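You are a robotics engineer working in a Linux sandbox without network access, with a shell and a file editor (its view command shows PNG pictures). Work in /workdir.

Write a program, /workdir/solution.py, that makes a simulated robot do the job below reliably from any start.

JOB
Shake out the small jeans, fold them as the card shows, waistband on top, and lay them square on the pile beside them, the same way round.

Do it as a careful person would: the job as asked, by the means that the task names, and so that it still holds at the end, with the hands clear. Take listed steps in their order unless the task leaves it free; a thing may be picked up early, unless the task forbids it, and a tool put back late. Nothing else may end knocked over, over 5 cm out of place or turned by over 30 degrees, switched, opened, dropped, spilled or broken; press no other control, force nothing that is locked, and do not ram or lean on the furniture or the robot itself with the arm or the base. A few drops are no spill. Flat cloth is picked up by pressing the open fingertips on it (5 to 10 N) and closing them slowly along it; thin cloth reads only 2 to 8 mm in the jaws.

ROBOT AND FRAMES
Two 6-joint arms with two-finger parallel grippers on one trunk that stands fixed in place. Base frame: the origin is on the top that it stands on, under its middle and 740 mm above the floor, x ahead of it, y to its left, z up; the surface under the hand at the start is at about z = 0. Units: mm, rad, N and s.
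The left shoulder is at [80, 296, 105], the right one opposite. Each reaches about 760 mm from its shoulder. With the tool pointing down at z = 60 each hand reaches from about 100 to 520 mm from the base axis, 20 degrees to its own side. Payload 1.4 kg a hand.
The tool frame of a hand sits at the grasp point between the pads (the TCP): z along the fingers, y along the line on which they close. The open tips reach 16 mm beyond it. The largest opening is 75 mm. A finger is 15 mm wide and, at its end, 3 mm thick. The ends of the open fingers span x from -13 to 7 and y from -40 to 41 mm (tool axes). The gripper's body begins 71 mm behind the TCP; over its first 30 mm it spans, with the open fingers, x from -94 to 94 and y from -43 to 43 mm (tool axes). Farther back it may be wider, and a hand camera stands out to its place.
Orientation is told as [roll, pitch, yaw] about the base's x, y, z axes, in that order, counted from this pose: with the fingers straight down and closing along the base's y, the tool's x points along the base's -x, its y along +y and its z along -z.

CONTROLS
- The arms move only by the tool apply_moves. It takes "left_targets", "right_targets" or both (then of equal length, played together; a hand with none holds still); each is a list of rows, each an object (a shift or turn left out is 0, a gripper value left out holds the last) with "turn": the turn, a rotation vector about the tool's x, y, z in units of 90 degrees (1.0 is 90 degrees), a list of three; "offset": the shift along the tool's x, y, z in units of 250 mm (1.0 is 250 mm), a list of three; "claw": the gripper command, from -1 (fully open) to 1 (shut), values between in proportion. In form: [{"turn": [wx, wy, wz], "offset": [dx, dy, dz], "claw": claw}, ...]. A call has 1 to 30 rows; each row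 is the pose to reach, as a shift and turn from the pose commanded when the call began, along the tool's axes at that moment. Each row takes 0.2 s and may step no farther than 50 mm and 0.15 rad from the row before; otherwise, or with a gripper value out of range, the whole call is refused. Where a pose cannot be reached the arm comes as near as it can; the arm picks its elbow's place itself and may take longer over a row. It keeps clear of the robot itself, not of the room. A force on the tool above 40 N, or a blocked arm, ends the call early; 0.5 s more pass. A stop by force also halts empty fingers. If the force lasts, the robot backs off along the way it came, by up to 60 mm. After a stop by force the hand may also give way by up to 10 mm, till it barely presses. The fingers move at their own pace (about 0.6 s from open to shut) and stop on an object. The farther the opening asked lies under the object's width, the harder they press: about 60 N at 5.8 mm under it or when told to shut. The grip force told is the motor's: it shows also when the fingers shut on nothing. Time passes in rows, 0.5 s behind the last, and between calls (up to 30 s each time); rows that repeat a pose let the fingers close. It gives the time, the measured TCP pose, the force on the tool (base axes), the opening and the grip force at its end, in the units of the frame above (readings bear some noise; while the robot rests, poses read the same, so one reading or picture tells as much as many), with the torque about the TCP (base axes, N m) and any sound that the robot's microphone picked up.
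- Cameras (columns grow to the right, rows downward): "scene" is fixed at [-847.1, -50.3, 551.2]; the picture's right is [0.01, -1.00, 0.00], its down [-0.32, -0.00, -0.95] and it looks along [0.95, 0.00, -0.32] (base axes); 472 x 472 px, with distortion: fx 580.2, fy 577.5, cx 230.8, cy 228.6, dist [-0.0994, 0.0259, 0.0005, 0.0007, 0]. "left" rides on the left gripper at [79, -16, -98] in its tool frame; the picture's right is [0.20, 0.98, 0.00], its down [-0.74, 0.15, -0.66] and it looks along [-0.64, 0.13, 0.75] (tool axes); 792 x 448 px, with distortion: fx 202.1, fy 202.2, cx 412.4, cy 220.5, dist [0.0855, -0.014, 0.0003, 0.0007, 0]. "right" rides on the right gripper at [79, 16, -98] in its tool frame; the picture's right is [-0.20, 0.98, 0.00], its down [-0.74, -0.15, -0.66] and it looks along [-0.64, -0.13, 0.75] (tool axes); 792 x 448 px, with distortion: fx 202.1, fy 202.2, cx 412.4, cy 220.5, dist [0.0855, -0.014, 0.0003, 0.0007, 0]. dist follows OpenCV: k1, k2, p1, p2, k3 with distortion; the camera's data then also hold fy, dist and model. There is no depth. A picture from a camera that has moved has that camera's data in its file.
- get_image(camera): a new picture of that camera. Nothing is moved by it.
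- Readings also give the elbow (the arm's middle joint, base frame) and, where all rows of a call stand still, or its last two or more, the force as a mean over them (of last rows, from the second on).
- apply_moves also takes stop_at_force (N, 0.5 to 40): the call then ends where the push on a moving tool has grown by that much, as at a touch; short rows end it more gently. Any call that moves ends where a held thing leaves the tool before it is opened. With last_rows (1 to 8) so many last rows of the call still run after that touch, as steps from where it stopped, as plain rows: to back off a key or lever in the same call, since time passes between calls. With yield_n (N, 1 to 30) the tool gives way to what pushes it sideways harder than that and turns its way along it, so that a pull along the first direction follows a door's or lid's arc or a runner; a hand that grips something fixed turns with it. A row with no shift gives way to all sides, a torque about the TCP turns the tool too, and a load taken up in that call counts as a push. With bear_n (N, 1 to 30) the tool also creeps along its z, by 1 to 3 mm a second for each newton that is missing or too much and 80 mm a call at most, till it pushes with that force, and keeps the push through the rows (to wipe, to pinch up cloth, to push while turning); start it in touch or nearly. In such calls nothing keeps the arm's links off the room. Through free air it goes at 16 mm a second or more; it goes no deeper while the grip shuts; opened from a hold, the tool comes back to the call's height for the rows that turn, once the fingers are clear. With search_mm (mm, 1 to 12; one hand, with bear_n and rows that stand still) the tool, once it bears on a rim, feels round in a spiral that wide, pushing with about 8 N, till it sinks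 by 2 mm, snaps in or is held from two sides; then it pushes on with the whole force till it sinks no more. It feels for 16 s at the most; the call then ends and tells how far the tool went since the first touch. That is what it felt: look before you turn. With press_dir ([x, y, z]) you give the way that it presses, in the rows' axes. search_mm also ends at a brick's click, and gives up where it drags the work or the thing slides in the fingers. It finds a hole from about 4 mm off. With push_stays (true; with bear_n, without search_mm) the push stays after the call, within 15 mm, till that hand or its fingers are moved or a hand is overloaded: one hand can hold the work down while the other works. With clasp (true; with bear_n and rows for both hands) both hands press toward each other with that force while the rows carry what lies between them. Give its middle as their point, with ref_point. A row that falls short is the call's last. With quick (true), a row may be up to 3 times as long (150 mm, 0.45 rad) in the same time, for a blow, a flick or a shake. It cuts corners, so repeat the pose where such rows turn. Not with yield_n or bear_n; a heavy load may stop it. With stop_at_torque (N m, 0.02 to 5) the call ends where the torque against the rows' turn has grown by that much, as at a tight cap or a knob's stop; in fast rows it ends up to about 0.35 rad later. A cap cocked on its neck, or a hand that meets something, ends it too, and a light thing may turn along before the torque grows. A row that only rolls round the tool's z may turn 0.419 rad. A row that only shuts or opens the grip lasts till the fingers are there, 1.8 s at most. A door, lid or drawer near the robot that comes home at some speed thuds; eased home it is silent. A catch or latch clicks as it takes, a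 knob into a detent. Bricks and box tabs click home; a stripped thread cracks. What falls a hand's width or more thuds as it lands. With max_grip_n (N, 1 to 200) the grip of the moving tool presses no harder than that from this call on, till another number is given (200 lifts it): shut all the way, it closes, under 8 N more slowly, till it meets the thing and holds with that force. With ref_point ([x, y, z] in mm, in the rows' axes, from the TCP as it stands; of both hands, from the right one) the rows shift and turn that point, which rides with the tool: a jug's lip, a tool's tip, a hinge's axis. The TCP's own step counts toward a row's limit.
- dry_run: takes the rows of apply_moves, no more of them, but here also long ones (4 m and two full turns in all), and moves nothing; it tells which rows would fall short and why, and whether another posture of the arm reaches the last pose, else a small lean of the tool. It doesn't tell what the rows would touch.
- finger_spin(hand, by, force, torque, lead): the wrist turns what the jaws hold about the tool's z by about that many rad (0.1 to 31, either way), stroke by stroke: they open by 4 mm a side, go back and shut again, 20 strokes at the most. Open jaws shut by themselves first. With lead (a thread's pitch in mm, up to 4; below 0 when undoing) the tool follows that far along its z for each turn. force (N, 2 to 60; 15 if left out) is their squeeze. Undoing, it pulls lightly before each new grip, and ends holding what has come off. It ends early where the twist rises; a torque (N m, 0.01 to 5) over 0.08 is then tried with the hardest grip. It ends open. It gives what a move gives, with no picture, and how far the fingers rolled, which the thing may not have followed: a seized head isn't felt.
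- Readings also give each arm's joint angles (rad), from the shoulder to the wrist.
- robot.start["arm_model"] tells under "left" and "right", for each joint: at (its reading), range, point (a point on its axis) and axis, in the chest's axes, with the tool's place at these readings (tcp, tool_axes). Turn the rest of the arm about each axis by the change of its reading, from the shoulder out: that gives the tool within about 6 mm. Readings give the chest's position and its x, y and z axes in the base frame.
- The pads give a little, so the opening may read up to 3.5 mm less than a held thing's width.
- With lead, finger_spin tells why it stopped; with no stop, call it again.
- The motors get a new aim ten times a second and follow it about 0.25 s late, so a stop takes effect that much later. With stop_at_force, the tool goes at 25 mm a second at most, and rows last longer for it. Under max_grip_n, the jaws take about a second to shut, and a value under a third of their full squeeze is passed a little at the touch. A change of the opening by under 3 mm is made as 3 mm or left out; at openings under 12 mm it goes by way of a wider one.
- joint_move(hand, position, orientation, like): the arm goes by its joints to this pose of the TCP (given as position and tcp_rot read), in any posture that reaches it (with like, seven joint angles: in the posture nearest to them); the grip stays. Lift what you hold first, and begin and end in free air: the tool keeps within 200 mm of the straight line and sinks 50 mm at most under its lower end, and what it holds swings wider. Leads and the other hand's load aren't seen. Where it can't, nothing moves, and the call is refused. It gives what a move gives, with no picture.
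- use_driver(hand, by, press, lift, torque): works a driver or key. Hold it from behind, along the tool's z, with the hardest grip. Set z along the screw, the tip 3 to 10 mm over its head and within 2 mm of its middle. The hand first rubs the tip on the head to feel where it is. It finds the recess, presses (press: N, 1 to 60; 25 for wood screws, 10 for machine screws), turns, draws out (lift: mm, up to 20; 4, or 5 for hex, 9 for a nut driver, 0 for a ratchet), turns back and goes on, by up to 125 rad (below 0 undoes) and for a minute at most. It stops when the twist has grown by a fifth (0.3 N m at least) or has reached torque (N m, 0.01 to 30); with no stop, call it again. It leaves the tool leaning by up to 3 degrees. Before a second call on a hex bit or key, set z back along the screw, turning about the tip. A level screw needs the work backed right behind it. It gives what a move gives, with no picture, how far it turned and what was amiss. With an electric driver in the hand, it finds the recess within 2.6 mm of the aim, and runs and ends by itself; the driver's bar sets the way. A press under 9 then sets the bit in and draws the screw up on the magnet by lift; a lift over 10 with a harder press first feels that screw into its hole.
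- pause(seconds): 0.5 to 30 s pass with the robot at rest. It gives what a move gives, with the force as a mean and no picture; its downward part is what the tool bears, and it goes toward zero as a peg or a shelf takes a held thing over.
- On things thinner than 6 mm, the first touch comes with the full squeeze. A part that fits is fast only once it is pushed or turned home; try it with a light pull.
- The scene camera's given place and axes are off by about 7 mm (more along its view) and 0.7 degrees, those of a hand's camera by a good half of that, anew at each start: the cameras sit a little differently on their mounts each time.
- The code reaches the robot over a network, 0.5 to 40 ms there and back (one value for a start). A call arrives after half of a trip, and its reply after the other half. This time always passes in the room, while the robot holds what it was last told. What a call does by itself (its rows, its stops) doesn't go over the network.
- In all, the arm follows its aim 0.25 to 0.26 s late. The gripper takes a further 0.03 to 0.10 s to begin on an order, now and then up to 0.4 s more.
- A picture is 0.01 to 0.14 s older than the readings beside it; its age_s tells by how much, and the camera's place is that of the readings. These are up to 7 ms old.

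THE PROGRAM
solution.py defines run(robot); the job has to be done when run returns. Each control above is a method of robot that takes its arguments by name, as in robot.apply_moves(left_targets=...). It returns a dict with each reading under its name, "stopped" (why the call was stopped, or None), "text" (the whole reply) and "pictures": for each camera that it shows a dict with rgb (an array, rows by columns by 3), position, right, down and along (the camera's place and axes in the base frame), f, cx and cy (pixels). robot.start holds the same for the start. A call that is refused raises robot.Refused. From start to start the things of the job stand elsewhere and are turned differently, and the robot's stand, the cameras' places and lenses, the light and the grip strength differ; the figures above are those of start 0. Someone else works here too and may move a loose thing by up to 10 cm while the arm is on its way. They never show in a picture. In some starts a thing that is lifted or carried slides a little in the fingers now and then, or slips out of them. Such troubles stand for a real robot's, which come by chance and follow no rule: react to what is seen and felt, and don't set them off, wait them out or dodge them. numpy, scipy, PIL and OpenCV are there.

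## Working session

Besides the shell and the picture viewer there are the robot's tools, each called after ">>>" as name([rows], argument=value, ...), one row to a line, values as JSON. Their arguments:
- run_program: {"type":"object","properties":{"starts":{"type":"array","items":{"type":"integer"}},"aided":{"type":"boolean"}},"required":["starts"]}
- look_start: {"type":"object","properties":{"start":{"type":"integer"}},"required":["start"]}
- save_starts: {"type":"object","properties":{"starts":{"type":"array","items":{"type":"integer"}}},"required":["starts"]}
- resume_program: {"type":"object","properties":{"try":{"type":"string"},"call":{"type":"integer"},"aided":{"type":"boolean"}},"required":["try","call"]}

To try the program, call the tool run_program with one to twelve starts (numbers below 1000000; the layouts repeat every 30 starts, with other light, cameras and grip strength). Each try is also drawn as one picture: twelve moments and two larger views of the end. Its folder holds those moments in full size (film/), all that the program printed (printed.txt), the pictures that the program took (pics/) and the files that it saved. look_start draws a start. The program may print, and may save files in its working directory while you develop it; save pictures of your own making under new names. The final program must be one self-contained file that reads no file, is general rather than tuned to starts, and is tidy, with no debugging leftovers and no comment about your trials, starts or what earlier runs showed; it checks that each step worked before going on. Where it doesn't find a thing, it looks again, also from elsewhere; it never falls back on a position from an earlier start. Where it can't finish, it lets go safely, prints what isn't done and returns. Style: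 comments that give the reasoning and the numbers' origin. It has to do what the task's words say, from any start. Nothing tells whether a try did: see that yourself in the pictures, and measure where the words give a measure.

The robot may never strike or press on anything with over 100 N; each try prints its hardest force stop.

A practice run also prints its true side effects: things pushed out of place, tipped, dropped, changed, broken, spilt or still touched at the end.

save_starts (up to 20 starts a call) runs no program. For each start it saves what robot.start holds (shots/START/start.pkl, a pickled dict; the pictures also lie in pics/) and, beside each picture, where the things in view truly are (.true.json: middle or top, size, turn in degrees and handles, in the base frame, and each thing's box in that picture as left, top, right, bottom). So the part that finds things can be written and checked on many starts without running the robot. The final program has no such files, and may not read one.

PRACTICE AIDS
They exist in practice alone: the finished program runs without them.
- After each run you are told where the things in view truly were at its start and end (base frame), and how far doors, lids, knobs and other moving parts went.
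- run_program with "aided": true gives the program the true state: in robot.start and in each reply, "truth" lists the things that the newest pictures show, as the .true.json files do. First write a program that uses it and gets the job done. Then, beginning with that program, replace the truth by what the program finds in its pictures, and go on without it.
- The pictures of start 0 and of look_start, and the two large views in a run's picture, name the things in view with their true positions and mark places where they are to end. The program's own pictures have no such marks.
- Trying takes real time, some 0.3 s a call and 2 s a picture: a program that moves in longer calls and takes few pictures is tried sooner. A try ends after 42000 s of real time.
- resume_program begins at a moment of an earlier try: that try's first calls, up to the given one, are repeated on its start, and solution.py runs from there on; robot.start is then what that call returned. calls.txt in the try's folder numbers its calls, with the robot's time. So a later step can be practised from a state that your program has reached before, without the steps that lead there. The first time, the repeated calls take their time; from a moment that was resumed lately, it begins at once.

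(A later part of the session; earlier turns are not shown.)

```bash
cd /workdir; cat fin/g_steps.py
```

```text
# ------------------------------------------------------------------ step 1: looking round
# Postures (see Q_LOW) from which the cameras see the table from 40 cm up, well over the card. They differ in
# every wrist joint, as the calibration needs. The right hand's second one looks down on the table's right end.
RIGHT_VIEWS = [(-0.35, -0.4, 0, -0.22, -0.25, 1.9), (-0.67, 0.48, -0.82, -0.52, -0.63, 1.45),
               (0.19, -0.37, 0.19, -0.15, -0.62, 0.25), (0.5, -0.4, 0, -0.22, -0.25, 1.9)]
LEFT_VIEWS = [(-0.6, -0.4, 0, -0.22, 0.25, -1.9), (-1.15, -0.4, 0, -0.22, 0.25, -1.9),
              (-1.2, -0.37, 0.19, -0.15, 0.62, -0.25), (-1.25, -0.45, 0, -0.22, -0.25, 1.9)]
LEFT_RAISED = np.array([-0.05, -0.45, -0.2, -0.2, 0, -0.2])     # drawn in above its own base
LEFT_WATCHING = (-1.05, -0.57, -0.01, -0.29, 0.05, 2.0)         # beside the card, looking along its foot
LEFT_ASIDE = (-0.58, -0.66, 0.14, -0.34, -0.35, 1.95)           # 9 cm farther off, out of the hanging jeans' way


def leave_wall(left):
    """The left hand starts between the wall and the card's end: it backs out, wrist first, before it rises."""
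    out = left.reach(left.tip + TABLE.at(-80, -20, 20), wrist_angles(left.joints) - [0.15, 0, 0])
    try:
        left.follow([np.clip(out, Q_LOW, Q_HIGH), LEFT_RAISED])
    except Trouble:     # it brushed the wall
        left.follow([left.shifted(left.joints, TABLE.at(-30, -40, 20)), LEFT_RAISED])


def calibrated_views(arm, views, known=()):
    pics = [arm.first_picture]
    for nudge in (0.0, 0.1):
        for view in views:
            arm.go(np.array(view) + nudge * np.array([1, 0, -1, 0, 1, 0]))
            pics.append(arm.picture())
        fitted = calibrate(arm, pics, known)
        if fitted is not None:
            return fitted[1:]
    raise Trouble("the %s hand's camera could not be calibrated" % arm.side)


def survey(left, right):
    """Calibrate both hands and find the card and the pile. Returns the points of the heap."""
    room = right.room
    leave_wall(left)
    near = calibrated_views(right, RIGHT_VIEWS)
    right.go(RIGHT_VIEWS[0])
    pics = near + calibrated_views(left, LEFT_VIEWS, near)
    room.card = find_card(pics) or look_for(right, TABLE.area((150, 600), (250, 350), 130),
                                            lambda pic: find_card(pics + [pic]), "the card")
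    left.go(LEFT_WATCHING)

    def sort_out(pic):
        pieces = cloth_in(room, near + [pic])
        if len(pieces) > 1:
            place = pieces[0].mean(0)
            room.pile = find_pile(room, pic, place, pile_top(near, place))
        return max(pieces[1:], key=len) if room.pile else None

    heap = sort_out(near.pop(1))
    return look_for(right, TABLE.area((300, 800), (-150, 150), 0), sort_out, "the pile") if heap is None else heap


def watch(left):
    """A picture of the working place, from the left hand."""
    left.go(LEFT_WATCHING)
    return left.picture()


def look_at_jeans(arm, points, height, read):
    """A new chart of the jeans that were last seen at these points, their points now, and what read makes of both."""
    def find(pic):
        chart = Chart(pic, height)
        pieces = loose_cloth(arm.room, chart)
        found = read(chart, max(pieces, key=len)) if pieces else None
        return found and (chart, max(pieces, key=len), found)

    middle, long, wide = box(points)
    return look_for(arm, middle.area((-long / 2, long / 2), (-wide / 2, wide / 2), 10), find, "the pair of jeans")


# ------------------------------------------------------------------ step 2: shaking out
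def work_axes(room, needed=630):
    """The table's axes, shifted to the left if the pile leaves less than the needed stretch of x free."""
    return TABLE.moved(np.clip(TABLE.of(room.pile.middle.origin)[0] - room.pile.width / 2 - needed, -50, 0), 0)


def hanging(room, x, y, z, towards, rise, weights=(3, 1, 1), slack=6):
    """A knot for the hand that holds one corner of the band, with the jaws one over the other."""
    return Knot(work_axes(room).at(x, y, z), TABLE.pointing(towards, rise, 90), weights, slack)


NIP = 22                                # along the band from its corner: enough for a 15 mm finger, too little to pucker
ALOFT = (140, 85, 670, 95, 10, 2)       # by a corner, the jeans hang 625 mm long, and the arm sags 25 mm


def peel(arm, heap):
    """One leg lies folded across the waistband: take it by its tip and lay it back, away from the band.

    Returns where the band's corner should then lie. The distances are those of jeans dropped in this way.
    """
    for _ in range(3):
        chart, heap, axes = look_at_jeans(arm, heap, 8.0, lambda chart, points: heap_axes(points))
        tip = Frame(outermost(heap[axes.of(heap)[0] < 60], axes.moved(0, 0, -66).x, 6), axes.angle)
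        # The leg unfolds at 110 degrees, but the arm's base may stand there. 255 mm out it is still slack.
        ends = [axes.moved(25, 10, 110 + off).at(255, 0) for off in sorted(range(-60, 61, 3), key=abs)]
        over, end = axes.at(42, 18), max(ends, key=lambda place: min(length(place - arm.base), 178))
        swing = np.clip(np.degrees(bearing(end - arm.base) - bearing(over - arm.base)), -70, 70)
        back = [Knot(place + z * UP, axes.closing(k * swing), (0.6, 0.1, 0.2), slack) for place, z, k, slack in
                ((over, 300, 0, 10), ((over + end) / 2, 220, 0.5, 15), (end, 85, 1, 10), (end, 150, 1, 15))]
        way = pinch(arm, Grip(tip.moved(-40, 53), 6, FULL_OPEN, 0, 0, FULL_OPEN, 7, np.eye(3)), chart, back)
        if way is not None and arm.width > 1.5:
            arm.follow(way[:-1], 40)
            let_go(arm, way[-1:], 50, 45)
            return axes.moved(-22, -80, -10)
        if way is not None:
            let_go(arm, way[:2], 50)
    raise Trouble("the upper leg could not be gripped")


def take_corner(arm, corner):
    """Nip the waistband's free corner, where it is folded at the side seam, and hang the jeans from it."""
    def find(pic):
        chart = Chart(pic, 8.0)
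        found = find_corner(nearest(loose_cloth(room, chart), corner.origin), corner, (15, 85), 15, 35)
        return found and (chart, found)

    room = arm.room
    aloft = hanging(room, *ALOFT)
    for bite in (NIP, NIP + 3, NIP + 6):       # a deeper bite holds more surely, but puckers the band
        chart, corner = look_for(arm, corner.area((-40, 180), (-30, 90), 5), find, "the waistband")
        turn = np.degrees(corner.angle - TABLE.angle)
        up = [hanging(room, *work_axes(room).of(corner.origin + k * (aloft.tip - corner.origin)), z, towards, rise, 0.4, 11)
              for k, z, towards, rise in ((0.25, 178, turn, -65), (0.65, 455, (turn + 95) / 2, -15))]
        way = pinch(arm, Grip(corner.moved(bite, 14, 180), 4, bite + 24, 1.5, 15, 5.6, 6, HALF_TURN), chart, up + [aloft])
        if way is not None and arm.width > 1.5:
            return arm.follow(way)
        if way is not None:
            let_go(arm, way[:2], 40)
    raise Trouble("the waistband could not be gripped")


# ------------------------------------------------------------------ step 3: leg on leg
# Two ways to lay the waist out, as knots (see hanging). The jeans are drawn along the table till the band's lower corner,
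# 200 mm under the hand, meets it; the hand then draws the band towards the robot, so that this corner trails out flat.
LAYS = [[(220, 115, 480, 110, -10), (380, 130, 350, 110, -45), (520, 130, 235, 120, -70), (505, 20, 170, 120, -70),
         (480, -80, 110, 105, -60), (470, -170, 35, 90, -50)],
        [(200, 105, 480, 60, -10), (350, 120, 340, 50, -50), (480, 135, 200, 60, -80), (430, 40, 150, 70, -75),
         (420, -70, 110, 80, -60), (470, -170, 35, 90, -50)]]
BACK_ALOFT = [(430, -20, 250, 90, -50, 0.5, 10), (300, 60, 480, 85, -10, 0.5, 10), ALOFT]


def free_corner(room, pic):
    """The band's far corner after a lay, unless it is tucked under: then the outline is blunt there."""
    axes = work_axes(room)
    points = nearest(loose_cloth(room, Chart(pic, 9.0)), axes.at(350, 0))
    points = points[abs(axes.of(points)[0] - 460) < 130]
    if len(points):
        corner = outermost(points, axes.moved(0, 0, 45).x, 2)
        return corner if opening_angle(points, corner) < 118 else None


def spread(arm, lay):
    """Shake the jeans and lay their waist out flat, keeping hold. Returns the place of the band's other corner."""
    room = arm.room
    shake(arm)
    way = arm.plan([hanging(room, *k, 0.5, 11) for k in lay[:2]] + [hanging(room, *k) for k in lay[2:-1]]
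                   + [hanging(room, *lay[-1], (10, 2, 2), 3)])
    arm.follow(way[:3], 38)
    arm.follow(way[3:], 32)
    check_hold(arm)
    return free_corner(room, watch(arm.other))


def side_seam(room, pic, guess):
    """The band's lower corner in a picture from just above it, as axes: x down the side seam, y along the band."""
    chart = Chart(pic, 8.0)
    points = Chart.POINTS[ndimage.binary_opening((chart.blue > 0.14) & (chart.light > 0.2), iterations=2) & off_pile(room, chart)]
    near = points[length(points - guess.origin) < 55]
    if len(near) < 30:
        return guess
    guess = Frame(outermost(near, guess.moved(0, 0, -135).x, 3), guess.angle)
    seam = find_corner(points, guess, (8, 50), 12, 22)
    return seam if seam and abs(seam.angle - guess.angle) < 0.5 else guess


PIN = (23, 20)          # the fingers go as far inside the lower corner as they have come to lie inside the held one
BOTH_HALVES = 3.5       # half of the band, two layers, reads 3 mm in the jaws; both halves read 4 or more


def join_corners(arm, corner):
    """Lay the held corner on the other one and grip both. Tells whether the jaws hold both.

    Let go, the fold would spring back. So one finger keeps it pinned while the other reaches past the lower corner.
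    """
    # As the band is folded over, the lower corner rolls outward by some 25 mm: keep looking at it on the way.
    start = arm.here.tip * [1, 1, 0]
    seam = Frame(corner + TABLE.at(0, 25), bearing(corner - start) + np.radians(85))
    for arc in (((0.15, 75, -25, (8, 0.3, 0.3), 5), (0.55, 105, 0, (8, 0.3, 0.3), 5)),
                ((0.8, 85, 0, (8, 0.3, 0.3), 4), (0.94, 55, 0, (20, 2, 2), 2)), ((0.98, 52, 0, (20, 2, 2), 2),)):
        spot = seam.moved(*PIN, -85)
        arm.follow(arm.plan([Knot(start + k * (spot.origin - start) + z * UP, TABLE.closing(95 - 20 * k, -tilt), *how)
                             for k, z, tilt, *how in arc]), 30)
        seam = side_seam(arm.room, arm.picture(), seam)
    grip = Grip(seam.moved(*PIN, -85), 8, 48, 6, 22, 11, 6, np.eye(3))
    wide = np.r_[np.arange(16, grip.opening - 3, 9.0), grip.opening]
    reach = [(w, jaws(grip, w - 3, tilt=tilt)) for w, tilt in zip(wide, np.linspace(-3, -9, len(wide)))]
    reach += [(grip.opening, jaws(grip, grip.opening, tilt=tilt)) for tilt in (0, None)]
    openings, knots = zip(*reach, *closing(grip))
    q = steer(arm, [jaws(grip, 4, tilt=0), *knots, *lifting(grip)], arm.aim)
    above = arm.shifted(q[0], 24 * UP)
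    arm.play(arm.paced([above], 20) + [above])
    pressed = q[1:-2] + touch_down(arm, q[0], grip.force)
    stroke(arm, pressed[:len(reach)], openings, grip.force)
    stroke(arm, pressed[len(reach):], openings[len(reach):], grip.force)
    arm.follow([q[-2:]])
    check_hold(arm)
    return arm.width > BOTH_HALVES


def holding(frame, x, y, z, towards, rise, roll=0, weights=(1, 3, 1), slack=3):
    """A knot for a hand that holds the halved band upright, with the jaws side by side."""
    return Knot(frame.at(x, y, z), frame.pointing(towards, rise, roll), weights, slack)


# Up between the pile and the card, then over to the mast, where the arm reaches highest (see holding). The fingers rise
# and turn as the band does when the weight comes to hang under its corner, so that the grip doesn't kink it.
HOIST = [(445, 130, 400, 75, -10, 0, 0.5, 12), (325, 135, 620, 95, 22, 0, 0.5, 10), (16, 150, 665, 140, 28)]


def hoist(arm):
    """Hang the jeans by the joined corners, so that leg falls on leg. Tells whether both corners stayed in the jaws."""
    arm.other.go(LEFT_ASIDE)
    # The hand first leans away from the pile, so that the wrist unwinds the right way round.
    away = Knot(arm.here.tip + TABLE.at(-30, -8, 100), TABLE.closing(85, -15) @ turn_about(1, np.radians(-27)), 0.5, 8)
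    arm.follow(arm.plan([away] + [holding(TABLE, *k) for k in HOIST]))
    check_hold(arm)
    return arm.width > BOTH_HALVES


def flat(frame, x, y, z, towards=90, rise=0, roll=0, weights=3, slack=3):
    """A knot for the hand that holds the band flat. The angles are the band's; the fingers cross it at 15 degrees."""
    return Knot(frame.at(x, y, z), frame.pointing(towards, rise, roll) @ turn_about(1, np.radians(-15)), weights, slack)


# Where the hands can face each other, before the mast: the origin is under the held corners, and x runs along the band.
MEETING, MEETING_HEIGHT = TABLE.moved(118, 118, 127), 305.0
# The way there bends to the right, so that the legs come to lie on the table instead of piling up under the hands.
TO_MEETING = [(30, 150, 600, 140, 20), (150, 140, 530, 140, 10), (250, 130, 400, 140, -5), (200, 120, 320, 155, -15)]
# (x, up, rise): the band slopes down at 45 degrees. The left fingers drop over it, shut, and swing it up till it is level.
LEFT_IN = [(70, 45, -15), (20, -8, -8), (16, -32, -5), (24, -57, -5), (45, -43, -28), (58, -21, -52)]
# (x, y, up, towards, roll): the open right fingers slide in under the left ones, off centre so as not to pleat the outer half.
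RIGHT_IN = [(0, 0, 0, 5, -25), (14, 10, -28, 24, -10), (43, 10, -40, 24, -10), (43, 0, -40, 20, -12), (43, 0, -20, 5, -45)]
# (x, y, up, rise): let go, the band's free end curls to one side. The left fingers start it off towards the mast.
LEFT_OUT = [(72, 14, -16, -55), (88, 32, -4, -58), (100, 30, 45, -58), (120, 0, 75, -48)]


def grip_flat(right, left):
    """Held by its very corner, the band droops and curls. The left hand holds it while the right one takes half of it."""
    band, z = MEETING, MEETING_HEIGHT
    right.follow(right.plan([holding(TABLE, *k, 0, 1, 8) for k in TO_MEETING] + [holding(band, 0, 0, z, 50, -15, 0, 8, 1)]))
    right.settle()
    way = plan(left, [holding(band, x, 0, z + up, 180, rise, 0, 60, 1) for x, up, rise in LEFT_IN])
    left.play(left.way_to(way[0][-1], FULL_OPEN))
    trim = left.settle()
    left.follow(way[1:4], 25, (trim, trim))
    left.squeeze(0)
    held = left.width > BOTH_HALVES
    if held:
        left.follow(way[4:], 25, (trim, trim))
        way = right.plan([flat(band, x, y, z + up, towards, 5, roll, 20, 1) for x, y, up, towards, roll in RIGHT_IN])
        right.follow(way[:1], 30)
        trim = right.settle(1)
        right.squeeze(FULL_OPEN)
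        right.follow(way[1:4], 20, (trim, trim))
        right.squeeze(0)
        if right.width > 12:        # a finger is 15 mm wide: the jaws have caught one of the left hand's
            right.play([(right.aim, 45), right.shifted(right.aim, -6 * band.x - 8 * UP)])
            right.squeeze(0)
    left.squeeze(20 if held else 45)
    left.follow(left.plan([holding(band, x, y, z + up, 180, rise, 0, 2, 2) for x, y, up, rise in LEFT_OUT]), 25)
    if held:
        right.follow(way[4:])
    left.go(LEFT_ASIDE)
    check_hold(right)
    return held


def halve(arm):
    """Fold the waist side seam on side seam; the hand ends up holding both halves of the band, flat."""
    for lay in 3 * LAYS:
        corner = spread(arm, lay)
        joined = corner is not None and join_corners(arm, corner)
        if joined and hoist(arm) and grip_flat(arm, arm.other):
            return
        arm.follow(arm.plan([hanging(arm.room, *k) for k in BACK_ALOFT[-1 if joined else 0:]]))
    raise Trouble("the corners of the waistband could not be joined")


# ------------------------------------------------------------------ step 4: the first fold of three
def lane_in(room):
    """Axes for drawing the jeans out: from beside the mast, past the card, to where the fold will lie, short of the pile."""
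    axes = work_axes(room, 570)
    clear = -room.card.foot.of(axes.at(430, 0))[1]
    middle = np.clip(clear - 88, 108, 150)
    start, band = axes.at(26, min(middle + 30, 150)), axes.at(300, middle)
    axes = Frame(start, bearing(band - start))
    return axes, min(axes.of(room.pile.middle.origin)[0] - room.pile.width / 2 - 75, 515)


# Knots over the lane: (share of its length, height, towards, rise, roll), see flat. The halved jeans hang 585 mm long.
RAISE = [(0.8, 400, 90, -10, -25, 0.5, 12), (0.5, 620, 90, 5, -45, 0.5, 10), (0, 650, 85, 9, -45, 10)]
# The hand first glides almost level, so that the hems trail instead of flipping over, and sinks as the legs lie down.
DRAG = [(0.01, 590, 85, 5, -45), (0.3, 555, 85, 3, -45), (0.4, 520, 85, 0, -40), (0.58, 450, 90, 0, -30),
        (0.8, 355, 90, 0, -20), (0.95, 260, 90, 0, -15), (1, 195, 90, 0, -15)]
# In the legs' axes: an arc that leaves the band 180 mm and the fold 410 mm from the hems, 230 mm apart as on the card.
FOLD_BACK = [(480, 92, 145, 90, 0, -20), (415, 102, 150, 90, -5, -35), (335, 118, 135, 90, -10, -57), (262, 130, 105, 90, -10, -82)]
# The band's free end hangs 70 mm under the fingers. Once it touches, they draw away sideways, or it would roll under.
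LAY_BAND = [(238, 130, 77, 90, -12, -92), (236, 108, 54, 90, -16, -92), (237, 80, 41, 90, -22, -90), (237, 86, 28, 90, -32, -90)]
PINCH_ROOM = 285        # a hand that leans 40 degrees clears its own base from this far ahead (the base frame's x)
KNEE = 112              # a leg's width there


def find_legs(room, pic, lane):
    """The corner of the hems at the side seam, as axes along the legs, and how wide both legs lie together."""
    points = nearest(loose_cloth(room, Chart(pic, 6.0)), lane.at(200, -45))
    if not len(points):
        return None, np.inf
    legs, marks = lane, np.arange(70, 270, 10)      # the side seam is straight from the hem, which may curl, to the thigh
    for _ in range(2):
        legs = legs.moved(np.percentile(legs.of(points)[0], 0.2), 0)
        x, y = legs.of(points)
        slope, offset = np.polyfit(marks, [y[abs(x - mark) < 3].min(initial=y.max()) for mark in marks], 1)
        legs = legs.moved(0, offset, np.degrees(np.arctan(slope)))
    x, y = legs.of(points)
    if abs(legs.angle - lane.angle) > 0.4:
        return None, np.inf
    return legs, np.ptp(np.percentile(y[x < 200], [0.3, 99.7]))


def wanted_shift(room, legs):
    """How much nearer the card the legs should lie: the last pinch needs room before the arm's base."""
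    needed = (PINCH_ROOM + 15 - legs.at(180, 80)[0]) / legs.y[0]
    x, y = room.card.foot.of(legs.at([0, 180, 400], [110, 160, 155]))       # the far edge, once the waist is laid back
    return min(max(needed, 0), -y[abs(x) < room.card.half].max(initial=-60))


def draw_out(arm):
    """Hang the halved jeans, shake them, and draw them out along the lane, hems first, till leg lies on leg."""
    def along_lane(path):
        return arm.plan([flat(lane, share * run, shift, z, towards + turn, *rest) for share, z, towards, *rest in path])

    (lane, run), turn = lane_in(arm.room), 7
    shift = np.clip(wanted_shift(arm.room, lane.moved(75, -85, -7)), 0, 45)      # the side seam trails 85 mm beside the hand
    arm.follow(along_lane(RAISE[-1:]))
    for leeway in (0, 3, 8, 14, 24, 45):
        shake(arm)
        way = along_lane(DRAG)
        trim = arm.settle(1)
        arm.follow(way, 36, (trim, 0.5 * trim))
        check_hold(arm)
        legs, width = find_legs(arm.room, watch(arm.other), lane)
        together = width < KNEE + 20 + leeway
        if width < 175:         # wider than that, a leg has strayed and the side seam tells nothing
            before, shift = shift, np.clip(shift + wanted_shift(arm.room, legs), -25, 55)
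            if together and abs(shift - before) < 16 + 2 * leeway:
                return legs, 0.5 * trim
        if not together:        # a twisted leg falls the same way again unless the band is turned
            turn = 22 if turn < 22 else -8
        arm.other.go(LEFT_ASIDE)
        arm.follow(along_lane(RAISE))
    raise Trouble("the legs would not lie on each other")


def fold_waist_back(arm, legs, trim):
    """Lay the waist back over the legs and let go of it."""
    way = arm.plan([flat(legs, *k) for k in FOLD_BACK] + [flat(legs, *k, 3, 1.5) for k in LAY_BAND])
    arm.follow(way[:4], 32, (trim, 0.4 * trim))
    arm.follow(way[4:], 16, (0.4 * trim, 0.3 * trim))
    check_hold(arm)
    let_go(arm, arm.plan(backing_off(arm.here)), 26)


# ------------------------------------------------------------------ step 5: the second fold, onto the pile
BITE = 35       # one finger presses this far inside the band's edge, the other on the legs before it
# (x, share of the swing, height, tilt) from where the pinch is to end: the packet, 200 mm long under the fingers, sets
# its fold down at the pile's far end and is laid over in a quarter circle.
ONTO_PILE = [(-208, 1, 245, 25), (-205, 1, 188, 35), (-175, 0.85, 155, 40), (-115, 0.55, 122, 45), (-58, 0.3, 90, 50),
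             (-18, 0.1, 55, 58), (0, 0, 22, 60)]


def over_pile(arm):
    """A picture from above the pile. The calibration has seen this posture, so it is truer than any other."""
    arm.play(arm.way_to(RIGHT_VIEWS[1], PEEK, 140.0))
    return arm.picture()


def look_at_pile(arm):
    def find(pic):
        return find_pile(arm.room, pic, pile.middle.origin, pile.top)

    pile = arm.room.pile
    return find(over_pile(arm)) or look_for(arm, pile.middle.area((-150, 150), (-125, 125), pile.top), find, "the pile")


def lay_on_pile(arm, legs):
    """Pinch the band with the legs under it, and lay the packet on the pile, fold first; the hems tuck under."""
    room = arm.room
    pile = room.pile = look_at_pile(arm)
    points = legs.area((0, 420), (0, 170), 0)
    for bite in (BITE, BITE + 5, BITE + 10):
        chart, points, band = look_at_jeans(arm, points, 20.0, lambda chart, points: find_band(chart, points, legs.x))
        spot = band.moved(bite, 0, 180)
        # The hand must lean to reach the pile, but within 30 cm of the arm's base its camera would then meet that.
        leaning = np.interp(band.origin[0], (PINCH_ROOM - 30, PINCH_ROOM - 5), (20, 40))
        # The wrist gives 34 degrees over the pile; any other lean at the pinch swings the hanging fold sideways.
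        lean, swing = turn_about(1, -np.radians(leaning)), 1.1 * (34 - leaning)
        # Let go, the pinched ridge slips back 16 mm and the leaning fingers leave it 10 mm aside.
        end = pile.middle.moved((band.of(points)[0].max() - bite) / 2 + 16, 10)
        turn = (np.degrees(end.angle - spot.angle) + 180) % 360 - 180
        knots = [Knot(spot.at(x, 0, z), spot.closing(k * turn, -tilt) @ lean, weights, 6) for x, z, k, tilt, weights in
                 ((-47, 130, 0, 20, (1, 4, 1)), (-142, 225, 0.15, 0, (1, 4, 1)), (-222, 325, 0.5, 0, (0.3, 2, 0.3)))]
        knots += [Knot(end.at(x, k * swing, pile.top + 8 + z), end.closing(0, -tilt) @ lean,
                       *(((1, 4, 1), 2) if z > 60 else (3, 1.5))) for x, k, z, tilt in ONTO_PILE]
        way = pinch(arm, Grip(spot, 20, FULL_OPEN, 12, 15, 22, 9, lean), chart, knots + backing_off(knots[-1]))
        if way is not None and arm.width > 9.5:
            arm.follow(way[:6], 32)
            check_hold(arm)
            trim = arm.settle(1)
            arm.follow(way[6:-3], 24, (trim, 0.3 * trim))
            return let_go(arm, way[-3:], 42, 25)
        if way is not None:
            let_go(arm, way[:2], 60)
    raise Trouble("the folded jeans could not be gripped")


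PATS = [(-35, -55), (-80, -45), (-80, 45), (30, -45), (60, 25), (98, 25)]       # in the pile's axes


def smooth_down(arm):
    """Pat down the fold, which stands open in a loop, and the band's ends, which the pinch has lifted."""
    pile = arm.room.pile
    turn = pile.middle.closing(0) @ turn_about(1, np.radians(-35))
    way = plan(arm, [Knot(pile.middle.at(x, y, pile.top + z), turn, 0.5, 1) for x, y in PATS for z in (85, 30, 85)])
    arm.play(arm.way_to(way[0][-1], 25, pile.top + 70))
    for over, down, up in zip(way[::3], way[1::3], way[2::3]):
        arm.play(arm.paced([over]) + [over[-1], (over[-1] + down[-1]) / 2, down[-1]] + [arm.pressing(down[-1], 6)] * 3
                 + [down[-1], up[-1]])


def inspect(arm):
    """Check that all of the jeans lie on the pile, and none of them over its edges."""
    room, pile = arm.room, arm.room.pile
    pic = over_pile(arm)
    denim = Chart(pic, pile.top + 8).denim & Chart(pic, pile.top + 45).denim       # its underside and its top, as in find_pile
    x, y = pile.middle.of(nearest(patches(room, denim), pile.middle.origin))
    over = np.percentile(np.maximum(abs(x) - pile.length / 2, abs(y) - pile.width / 2), 99.9) if len(x) else np.inf
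    if over > 15:
        raise Trouble("the jeans stick out from the pile by %.0f mm" % over)


# ------------------------------------------------------------------ the job
def give_up(left, right):
    """Lower what the right hand holds to the table, let go, and draw both hands clear."""
    def put_down():
        if right.opening < 1 and right.width > 1.2 and right.tip[2] > 130:
            right.follow(right.plan([Knot(TABLE.at(400, 110, 90), TABLE.pointing(60, -60), 0.2, 15)]), 30)

    for step in (lambda: left.squeeze(45), lambda: left.go(LEFT_ASIDE), put_down, lambda: right.squeeze(45),
                 lambda: right.follow(right.plan(backing_off(right.here))), lambda: right.go(RIGHT_VIEWS[0])):
        try:
            step()
        except (Trouble, right.robot.Refused) as trouble:
            print("While letting go:", trouble)


def run(robot):
    room = Room()
    left, right = Arm(robot, room, "left"), Arm(robot, room, "right")
    left.other, right.other = right, left
    to_do = ["shaken out", "folded", "laid square on the pile"]
    try:
        take_corner(right, peel(right, survey(left, right)))
        to_do.pop(0)
        halve(right)
        legs, trim = draw_out(right)
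        fold_waist_back(right, legs, trim)
        lay_on_pile(right, legs)
        to_do.pop(0)
        smooth_down(right)
        inspect(right)
    except (Trouble, robot.Refused) as trouble:
        print("Not done: the jeans are not %s; %s." % (", nor ".join(to_do), trouble))
        give_up(left, right)
```

```bash
cd /workdir; for s in 741 759 797 830 867 885 928 949 978 654 665 691; do echo "== $s"; grep -E "^(CURE|END|PAT)|CURE|END|PAT|Not done|stick" runs/044_start$s/log.txt runs/044_start$s/printed.txt -h | cut -c1-260 | awk '!seen[$0]++'; done
```

```text
== 741
CURE (7, 0, 0) 130 [-1, 3] [47, 44]
CURE (7, -18, 0) 116 [-1, 9] [44, 34]
CURE (27, 0, 0) 128 [-1, 4] [41, 38]
CURE (7, 0, 22) 129 [-1, 4] [40, 39]
CURE (7, 14, 0) 132 [0, 2] [41, 40]
END {'name': 'small jeans', 'centre': [501.0, -480.0, 92.0], 'corners': [[517.0, -354.0, 84.0], [365.0, -518.0, 88.0], [473.0, -623.0, 94.0], [630.0, -447.0, 96.0]], 'top_z': 123.0, 'own_corners': [[428.0, -478.0, 82.0], [434.0, -495.0, 79.0], [549.0, -379.0, 
PAT [(-85, -62), (-85, -22), (-85, 18), (-85, 58)] 7 (125.0, [499.0, -481.0, 92.0])
PAT [(-85, -50), (-85, 0), (-85, 50)] 13 (126.0, [499.0, -481.0, 92.0])
PAT [(85, -50), (85, -10), (85, 30)] 10 (123.0, [499.0, -481.0, 92.0])
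PAT [(-40, -58), (10, -58), (60, -58)] 10 (124.0, [500.0, -481.0, 91.0])
== 759
CURE (7, 0, 0) 121 [0, 0] [66, 38]
CURE (27, 0, 0) 113 [-1, -2] [33, 15]
CURE (7, 0, 22) 115 [0, -1] [32, 11]
CURE (7, 14, 0) 129 [0, -6] [25, 25]
CURE (7, -18, 0) 126 [-2, 19] [43, 8]
END {'name': 'small jeans', 'centre': [495.0, -475.0, 93.0], 'corners': [[515.0, -350.0, 88.0], [352.0, -520.0, 92.0], [460.0, -618.0, 91.0], [626.0, -446.0, 96.0]], 'top_z': 119.0, 'own_corners': [[450.0, -478.0, 79.0], [446.0, -479.0, 79.0], [553.0, -380.0, 
PAT [(-85, -62), (-85, -22), (-85, 18), (-85, 58)] 7 (119.0, [493.0, -475.0, 92.0])
PAT [(-85, -50), (-85, 0), (-85, 50)] 13 (119.0, [492.0, -476.0, 92.0])
PAT [(85, -50), (85, -10), (85, 30)] 10 (117.0, [492.0, -475.0, 92.0])
PAT [(-40, -58), (10, -58), (60, -58)] 10 (118.0, [492.0, -476.0, 92.0])
== 797
CURE (7, 0, 0) 140 [1, 1] [39, 23]
CURE (7, 0, 22) 139 [-1, 2] [16, 27]
CURE (7, 14, 0) 128 [0, 2] [23, 18]
CURE (7, -18, 0) 148 [0, 3] [13, 26]
CURE (27, 0, 0) 143 [0, 3] [20, 21]
END {'name': 'small jeans', 'centre': [498.0, -472.0, 93.0], 'corners': [[531.0, -337.0, 78.0], [355.0, -546.0, 79.0], [478.0, -603.0, 88.0], [627.0, -442.0, 102.0]], 'top_z': 129.0, 'own_corners': [[466.0, -463.0, 79.0], [477.0, -486.0, 89.0], [472.0, -422.0,
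PAT [(-85, -62), (-85, -22), (-85, 18), (-85, 58)] 7 (129.0, [497.0, -473.0, 93.0])
PAT [(-85, -50), (-85, 0), (-85, 50)] 13 (129.0, [496.0, -473.0, 92.0])
PAT [(85, -50), (85, -10), (85, 30)] 10 (127.0, [497.0, -472.0, 92.0])
PAT [(-40, -58), (10, -58), (60, -58)] 10 (126.0, [498.0, -473.0, 92.0])
== 830
CURE (7, 0, 0) 113 [-2, 9] [41, 19]
CURE (7, 14, 0) 111 [-3, 8] [33, 19]
CURE (7, -18, 0) 122 [-2, 10] [33, 33]
CURE (27, 0, 0) 121 [-2, 9] [34, 31]
CURE (7, 0, 22) 121 [-2, 9] [31, 30]
END {'name': 'small jeans', 'centre': [527.0, -513.0, 92.0], 'corners': [[384.0, -530.0, 89.0], [484.0, -654.0, 91.0], [660.0, -492.0, 93.0], [551.0, -390.0, 92.0]], 'top_z': 121.0, 'own_corners': [[466.0, -532.0, 80.0], [488.0, -518.0, 87.0], [589.0, -419.0, 
PAT [(-85, -62), (-85, -22), (-85, 18), (-85, 58)] 7 (122.0, [526.0, -514.0, 92.0])
PAT [(-85, -50), (-85, 0), (-85, 50)] 13 (122.0, [525.0, -514.0, 91.0])
PAT [(85, -50), (85, -10), (85, 30)] 10 (120.0, [526.0, -513.0, 91.0])
PAT [(-40, -58), (10, -58), (60, -58)] 10 (120.0, [526.0, -514.0, 91.0])
== 867
CURE (7, 0, 0) 124 [0, 8] [34, 13]
CURE (7, -18, 0) 137 [2, 4] [33, 25]
CURE (27, 0, 0) 131 [0, 5] [28, 20]
CURE (7, 0, 22) 128 [1, 6] [25, 20]
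CURE (7, 14, 0) 126 [2, 5] [30, 14]
END {'name': 'small jeans', 'centre': [503.0, -478.0, 92.0], 'corners': [[520.0, -348.0, 89.0], [355.0, -520.0, 83.0], [483.0, -631.0, 99.0], [629.0, -438.0, 100.0]], 'top_z': 118.0, 'own_corners': [[437.0, -467.0, 79.0], [451.0, -459.0, 84.0], [545.0, -375.0,
PAT [(-85, -62), (-85, -22), (-85, 18), (-85, 58)] 7 (118.0, [502.0, -478.0, 92.0])
PAT [(-85, -50), (-85, 0), (-85, 50)] 13 (118.0, [502.0, -478.0, 92.0])
PAT [(85, -50), (85, -10), (85, 30)] 10 (117.0, [502.0, -478.0, 91.0])
PAT [(-40, -58), (10, -58), (60, -58)] 10 (117.0, [502.0, -478.0, 91.0])
== 885
CURE (7, 0, 0) 122 [-2, 6] [30, 39]
CURE (27, 0, 0) 124 [-5, 6] [11, 30]
CURE (7, 0, 22) 125 [-3, 7] [11, 29]
CURE (7, 14, 0) 124 [-2, 6] [12, 27]
CURE (7, -18, 0) 109 [-4, 11] [17, 21]
END {'name': 'small jeans', 'centre': [502.0, -475.0, 92.0], 'corners': [[515.0, -349.0, 82.0], [361.0, -501.0, 87.0], [479.0, -621.0, 86.0], [635.0, -440.0, 86.0]], 'top_z': 122.0, 'own_corners': [[433.0, -487.0, 79.0], [441.0, -487.0, 84.0], [554.0, -372.0, 
PAT [(-85, -62), (-85, -22), (-85, 18), (-85, 58)] 7 (124.0, [501.0, -475.0, 92.0])
PAT [(-85, -50), (-85, 0), (-85, 50)] 13 (123.0, [501.0, -475.0, 92.0])
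PAT [(85, -50), (85, -10), (85, 30)] 10 (122.0, [502.0, -475.0, 91.0])
PAT [(-40, -58), (10, -58), (60, -58)] 10 (122.0, [502.0, -476.0, 91.0])
== 928
CURE (7, 0, 0) 124 [6, 9] [35, 17]
CURE (7, 0, 22) 120 [5, 9] [25, 12]
CURE (7, 14, 0) 120 [5, 5] [25, 7]
CURE (7, -18, 0) 135 [5, 6] [29, 22]
CURE (27, 0, 0) 122 [6, 8] [22, 15]
END {'name': 'small jeans', 'centre': [497.0, -471.0, 92.0], 'corners': [[532.0, -351.0, 94.0], [352.0, -516.0, 86.0], [463.0, -617.0, 95.0], [627.0, -432.0, 97.0]], 'top_z': 119.0, 'own_corners': [[445.0, -468.0, 79.0], [438.0, -463.0, 81.0], [547.0, -367.0, 
PAT [(-85, -62), (-85, -22), (-85, 18), (-85, 58)] 7 (118.0, [496.0, -471.0, 92.0])
PAT [(-85, -50), (-85, 0), (-85, 50)] 13 (118.0, [496.0, -471.0, 92.0])
PAT [(85, -50), (85, -10), (85, 30)] 10 (117.0, [496.0, -471.0, 92.0])
PAT [(-40, -58), (10, -58), (60, -58)] 10 (117.0, [496.0, -471.0, 91.0])
== 949
CURE (7, 0, 0) 124 [0, 13] [25, 17]
CURE (7, 14, 0) 120 [2, 10] [22, 5]
CURE (7, -18, 0) 136 [2, 6] [31, 37]
CURE (27, 0, 0) 129 [0, 14] [17, 26]
CURE (7, 0, 22) 127 [2, 13] [22, 17]
END {'name': 'small jeans', 'centre': [447.0, -450.0, 68.0], 'corners': [[331.0, -274.0, 9.0], [333.0, -498.0, 68.0], [561.0, -555.0, 100.0], [575.0, -377.0, 86.0]], 'top_z': 134.0, 'own_corners': [[331.0, -274.0, 9.0], [337.0, -290.0, 6.0], [504.0, -363.0, 85
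PAT [(-85, -62), (-85, -22), (-85, 18), (-85, 58)] 7 (134.0, [445.0, -451.0, 68.0])
PAT [(-85, -50), (-85, 0), (-85, 50)] 13 (134.0, [444.0, -451.0, 68.0])
PAT [(85, -50), (85, -10), (85, 30)] 10 (127.0, [443.0, -451.0, 67.0])
PAT [(-40, -58), (10, -58), (60, -58)] 10 (119.0, [444.0, -451.0, 66.0])
the jeans stick out from the pile by 54 mm
== 978
CURE (7, 0, 0) 117 [-4, 17] [52, 40]
CURE (7, -18, 0) 123 [-6, 18] [28, 38]
CURE (27, 0, 0) 117 [-4, 14] [27, 23]
CURE (7, 0, 22) 117 [-3, 14] [20, 24]
CURE (7, 14, 0) 118 [-1, 9] [26, 15]
END {'name': 'small jeans', 'centre': [498.0, -472.0, 93.0], 'corners': [[508.0, -342.0, 88.0], [366.0, -542.0, 93.0], [484.0, -622.0, 92.0], [612.0, -422.0, 100.0]], 'top_z': 126.0, 'own_corners': [[438.0, -476.0, 79.0], [447.0, -469.0, 84.0], [526.0, -367.0,
PAT [(-85, -62), (-85, -22), (-85, 18), (-85, 58)] 7 (127.0, [497.0, -472.0, 93.0])
PAT [(-85, -50), (-85, 0), (-85, 50)] 13 (124.0, [494.0, -472.0, 93.0])
PAT [(85, -50), (85, -10), (85, 30)] 10 (122.0, [495.0, -472.0, 92.0])
PAT [(-40, -58), (10, -58), (60, -58)] 10 (122.0, [495.0, -472.0, 92.0])
== 654
CURE (7, 0, 0) 111 [0, 12] [28, 20]
CURE (27, 0, 0) 120 [-2, 12] [23, 25]
CURE (7, 0, 22) 117 [-2, 13] [20, 24]
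CURE (7, 14, 0) 106 [-1, 12] [23, 18]
CURE (7, -18, 0) 114 [-1, 16] [29, 21]
END {'name': 'small jeans', 'centre': [495.0, -482.0, 92.0], 'corners': [[513.0, -356.0, 87.0], [350.0, -521.0, 91.0], [459.0, -624.0, 87.0], [624.0, -456.0, 81.0]], 'top_z': 118.0, 'own_corners': [[446.0, -498.0, 78.0], [438.0, -497.0, 83.0], [541.0, -379.0, 
PAT [(-85, -62), (-85, -22), (-85, 18), (-85, 58)] 7 (119.0, [494.0, -482.0, 91.0])
PAT [(-85, -50), (-85, 0), (-85, 50)] 13 (119.0, [493.0, -482.0, 91.0])
PAT [(85, -50), (85, -10), (85, 30)] 10 (117.0, [494.0, -482.0, 91.0])
PAT [(-40, -58), (10, -58), (60, -58)] 10 (118.0, [494.0, -483.0, 91.0])
== 665
CURE (7, 0, 0) 126 [0, 0] [29, 11]
CURE (7, 0, 22) 124 [1, 0] [29, 0]
CURE (7, 14, 0) 128 [1, -5] [25, 6]
CURE (7, -18, 0) 120 [2, 1] [27, -3]
CURE (27, 0, 0) 122 [0, -2] [22, 3]
END {'name': 'small jeans', 'centre': [484.0, -481.0, 92.0], 'corners': [[497.0, -353.0, 95.0], [346.0, -505.0, 87.0], [464.0, -627.0, 94.0], [614.0, -449.0, 92.0]], 'top_z': 125.0, 'own_corners': [[410.0, -494.0, 79.0], [409.0, -498.0, 80.0], [539.0, -385.0, 
PAT [(-85, -62), (-85, -22), (-85, 18), (-85, 58)] 7 (125.0, [483.0, -482.0, 91.0])
PAT [(-85, -50), (-85, 0), (-85, 50)] 13 (126.0, [482.0, -482.0, 91.0])
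PAT [(85, -50), (85, -10), (85, 30)] 10 (124.0, [483.0, -482.0, 91.0])
PAT [(-40, -58), (10, -58), (60, -58)] 10 (124.0, [483.0, -482.0, 91.0])
== 691
CURE (7, 0, 0) 138 [8, 4] [21, 48]
CURE (7, 14, 0) 149 [3, 4] [9, 52]
CURE (7, -18, 0) 147 [5, 6] [12, 48]
CURE (27, 0, 0) 146 [7, 4] [6, 52]
CURE (7, 0, 22) 150 [8, 4] [7, 55]
END {'name': 'small jeans', 'centre': [491.0, -474.0, 92.0], 'corners': [[349.0, -470.0, 84.0], [444.0, -619.0, 90.0], [607.0, -450.0, 103.0], [515.0, -336.0, 91.0]], 'top_z': 128.0, 'own_corners': [[435.0, -452.0, 79.0], [432.0, -495.0, 79.0], [562.0, -400.0,
PAT [(-85, -62), (-85, -22), (-85, 18), (-85, 58)] 7 (128.0, [489.0, -473.0, 92.0])
PAT [(-85, -50), (-85, 0), (-85, 50)] 13 (128.0, [488.0, -474.0, 91.0])
PAT [(85, -50), (85, -10), (85, 30)] 10 (125.0, [489.0, -473.0, 91.0])
PAT [(-40, -58), (10, -58), (60, -58)] 10 (125.0, [489.0, -474.0, 91.0])
```

```bash
cd /workdir; cat dev/tail.py; cat dev/an.py | head -90; ls runs/044_start949
```

```text
# ================================================================== development only
import os, sys, time, pickle, traceback
T0=time.time(); LOG=open('log.txt','w'); REC=[]; ARMS={}; STATE={'t':0,'cpu':time.process_time()}
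START=int(os.getcwd().split('start')[-1].split('_')[0]); N=START//30%12
def log(*a): print(*a,file=LOG,flush=True)
STEPS='survey peel take_corner spread join_corners halve hoist grip_flat draw_out fold_waist_back lay_on_pile smooth_down slide inspect after_run give_up run'.split()
def where():
    f=sys._getframe(1); names=[]
    while f:
        names.append(f.f_code.co_name); f=f.f_back
    k=min(names.index(s) for s in STEPS if s in names)
    sub=[n for n in names[:k] if n in('shake','stroke','let_go','touch_down','pinch','look_at_jeans','look_at_pile','sighted','look_for')]
    return names[k]+('.'+sub[-1 if 'look' in sub[0] else 0] if sub else '')
def I(*v): return np.round(np.hstack(v)).astype(int).tolist()
def uvz(p,F=TABLE): p=np.r_[p,0][:3]; return I(*F.of(p),p[2])
def show(v):
    if isinstance(v,Frame): return 'F%s@%.0f'%(uvz(v.origin)[:2],np.degrees(v.angle-TABLE.angle))
    if isinstance(v,np.ndarray): return str(uvz(v)) if v.shape==(3,) else 'pts%d'%(len(v)*4)
    if isinstance(v,tuple): return '('+' '.join(map(show,v))+')'
    return '%.3g'%v if isinstance(v,(float,int,np.number)) else str(v) if v is None else type(v).__name__
def dump():
    pickle.dump((REC,{s:(a.bias,a.shift,a.mount) for s,a in ARMS.items()}),open('rec.pkl','wb'))
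class Spy:
    def __init__(s,robot): s.r=robot; s.start=robot.start; s.Refused=robot.Refused
    def apply_moves(s,**k):
        cpu=time.process_time()-STATE['cpu']; r=s.r.apply_moves(**k); STATE.update(last=r,cpu=time.process_time(),used=cpu); return r
    def get_image(s,camera,extra=''):
        r=s.r.get_image(camera=camera); T=r.get('truth') or []; t=([t for t in T if t['name']=='small jeans'] or [None])[0]; R=ARMS['right']; tag=where()+extra
        REC.append(dict(r['pictures'][camera],rgb=None,side=camera,joints=ARMS[camera].joints if camera in ARMS else None,tag=tag,truth=t,pile=[k for k in T if k['name'].startswith('folded')],tip=R.tip,width=R.width,turn=R.pose_at(R.joints)[1]))
        log('PIC',len(REC)-1,tag,camera,'tip',uvz(R.tip),'w',R.width,*([[uvz(k) for k in t['own_corners']+[t['neck']]],'top',t['top_z']] if t else [])); dump()
        return r
def snap(extra,*cams):
    for c in cams or ('left',): ARMS['right'].robot.get_image(c,'+'+extra)
def wrap(owner,name,after):
    f=owner[name] if isinstance(owner,dict) else getattr(owner,name)
    def g(*a,**k):
        r=f(*a,**k); v=after(r,*a,**k); return r if v is None else v[0]
    owner.__setitem__(name,g) if isinstance(owner,dict) else setattr(owner,name,g)
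G=globals()
wrap(Arm,'__init__',lambda r,a,*_:ARMS.__setitem__(a.side,a))
_send=Arm.send
def send(a,rows,quick):
    try: return _send(a,rows,quick)
    finally:
        L=STATE['last']; log('  move',where(),a.side[0],len(rows),'t',L['t'],'cpu %.1f'%STATE['used'],'wall',round(time.time()-T0),'tip',uvz(a.tip),'err',I(np.array(uvz(a.tip))-uvz(a.tip_at(rows[-1,:6]))),'F',I(L[a.side+'_force']),'w',a.width,L['stopped'] or '',*[l for l in L['text'].split('\n') if 'reach' in l or 'sound' in l or 'heard' in l])
Arm.send=send
def planned(way,arm,knots,start=None):
    q=np.array([l[-1] for l in way]); R=arm.pose_at(q)[1]
    log('  plan',where(),'gap',I(arm.room.clearance(arm,np.vstack(way),12.).min()),'tip',I(length(arm.tip_at(q)-[k.tip for k in knots])),'turn',['/'.join(map(str,I(np.degrees(np.arccos(np.clip((r*k.turn).sum(0),-1,1)))))) for r,k in zip(R,knots)])
wrap(G,'plan',planned)
for n in 'find_card find_pile pile_top heap_axes find_corner opening_angle changed free_corner find_legs lane_in outermost find_band'.split()+G.get('MORE',[]):
    if n in G: wrap(G,n,lambda r,*a,n=n,**k:log('SEE',n,show(r)))
wrap(G,'calibrate',lambda r,a,*_:log('CAL',a.side,r is not None,np.degrees(a.bias).round(1),a.shift.round(1)))
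wrap(G,'stroke',lambda r,a,q,w,f:(log('HELD',where(),a.width),snap('shut','right'))[2:] or None)
wrap(G,'shake',lambda r,a:snap('hang','left','scene'))
wrap(Arm,'follow',lambda r,a,*_,**k:snap('f') if a.side=='right' else None)
wrap(G,'let_go',lambda r,*a:snap('free'))
_run=run
def run(robot):
    try:
        _run(Spy(robot))
        if 'after_run' in G: after_run()
    except Exception:
        log(traceback.format_exc()); print('crash',traceback.format_exc().split('\n')[-2])
    dump()
import sys,os,glob,pickle,re
for f in sorted(glob.glob('/workdir/fin/*.py')): exec(open(f).read())
np.set_printoptions(precision=1,suppress=True,linewidth=200)
def I(*v): return np.round(np.hstack(v)).astype(int).tolist()
def uvz(p,F=TABLE): p=np.r_[p,0][:3]; return I(*F.of(p),p[2])
def starts(run): return sorted(int(d.split('start')[-1]) for d in glob.glob(f'/workdir/runs/{run}_start*'))
class Try:
    def __init__(s,run,st):
        s.d=f'/workdir/runs/{run}_start{st}'; s.st=st; s.rec,cal=pickle.load(open(s.d+'/rec.pkl','rb')); s.arms={}
        for k,v in cal.items(): a=s.arms[k]=Linkage(k); a.bias,a.shift,a.mount=v
        fs={c:sorted(glob.glob(f'{s.d}/pics/*_{c}.png'))[1:] for c in('left','right','scene')}
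        for r in s.rec: r['file']=fs[r['side']].pop(0) if fs[r['side']] else None
        s.log=open(s.d+'/log.txt').read().split('\n'); s.room=Room()
        c=s.frame('find_card'); s.room.card=Card(c,230.) if c else s.room.card
        L=int(st)%30; s.pile=Frame([459,-445.] if L==0 else [529,-516.] if L in(8,12,20) else [494,-481.],np.pi/4); s.room.pile=Pile(s.pile,236,184,69)
    def frame(s,name,n=-1):
        m=[re.search(r'F\[(-?\d+), (-?\d+)\]@(-?[\d.]+)',l) for l in s.log if l.startswith('SEE '+name)]; m=[k for k in m if k]
        return TABLE.moved(*map(float,m[n].groups())) if m else None
    def find(s,tag,n=-1,cam=None):
        R=[r for r in s.rec if re.fullmatch(tag.replace('+','\\+'),r['tag']) and cam in(None,r['side'])]
        return R[n] if -len(R)<=n<len(R) else None
    def pic(s,r):
        p=dict(r,rgb=cv2.imread(r['file'])[:,:,::-1].copy())
        return p if r['side']=='scene' else corrected(s.arms[r['side']],p,0.,0.,s.arms[r['side']].mount)
def project(p,P): return pixels(p,(P-p['position'])@axes_of(p).T).astype(np.float32)
COL=[(0,255,0),(255,255,0),(0,0,255),(255,0,255),(0,255,255)]
def marks(r): t=r['truth']; return [np.array(k) for k in t['own_corners']+[t['neck']]] if t else []
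def view(p,F,xs,ys,z,S=1.,g=1.3,mark=True):
    a,b=np.meshgrid(np.arange(*xs,1/S),np.arange(ys[1],ys[0],-1/S)); im=cv2.convertScaleAbs(cv2.remap(p['rgb'][:,:,::-1],project(p,F.at(a,b,z)),None,cv2.INTER_CUBIC),alpha=g)
    for k,c in zip(marks(p) if mark else [],COL): x,y=F.of(k); cv2.circle(im,(int((x-xs[0])*S),int((ys[1]-y)*S)),2,c,-1)
    return im
def zoom(p,at,wh=(300,300),S=1.,g=1.3):
    d=at-p['position']; d/=length(d); x=np.cross(d,UP); x/=length(x); y=np.cross(d,x)
    a,b=np.meshgrid(np.arange(-wh[0]/2,wh[0]/2,1/S),np.arange(-wh[1]/2,wh[1]/2,1/S)); return cv2.convertScaleAbs(cv2.remap(p['rgb'][:,:,::-1],project(p,at+a[...,None]*x+b[...,None]*y),None,cv2.INTER_CUBIC),alpha=g)
def sheet(ims,k,name='a'):
    for im,t in ims: cv2.putText(im,str(t),(3,13),0,.45,(0,0,255),1)
    ims=[i for i,_ in ims]; ims+=[ims[0]*0]*(-len(ims)%k); cv2.imwrite(f'/workdir/tmp/{name}.png',np.vstack([np.hstack(ims[i:i+k]) for i in range(0,len(ims),k)]))

def find_packet(room, pic):
    """Axes at the middle of the packet that lies on the pile, from a picture taken above it.

    Being higher, the packet hides the pile's edges at both ends and on the far side; those three edges are its own.
    """
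    pile = room.pile
    points = nearest(patches(room, Chart(pic, pile.top + 36).denim), pile.middle.origin)
    x, y = pile.middle.of(points)
    across, along, near = np.arange(-55, 46, 10), np.arange(-90, 91, 10), np.sign(pile.middle.of(pic["position"])[1])
    ends = [(x[abs(y - mark) < 3].min(initial=0) + x[abs(y - mark) < 3].max(initial=0)) / 2 for mark in across]
    side = [near * ((near * y)[abs(x - mark) < 3].min(initial=0) + FOLDED_WIDTH / 2 - 3) for mark in along]
    (skew, ahead), (slope, aside) = np.polyfit(across, ends, 1), np.polyfit(along, side, 1)
    return pile.middle.moved(ahead, aside, np.degrees(slope - skew) / 2 - 2)      # the far side flares 4 degrees to the crotch


calls.txt
film
film.png
log.txt
pics
printed.txt
rec.pkl
solution.py
```

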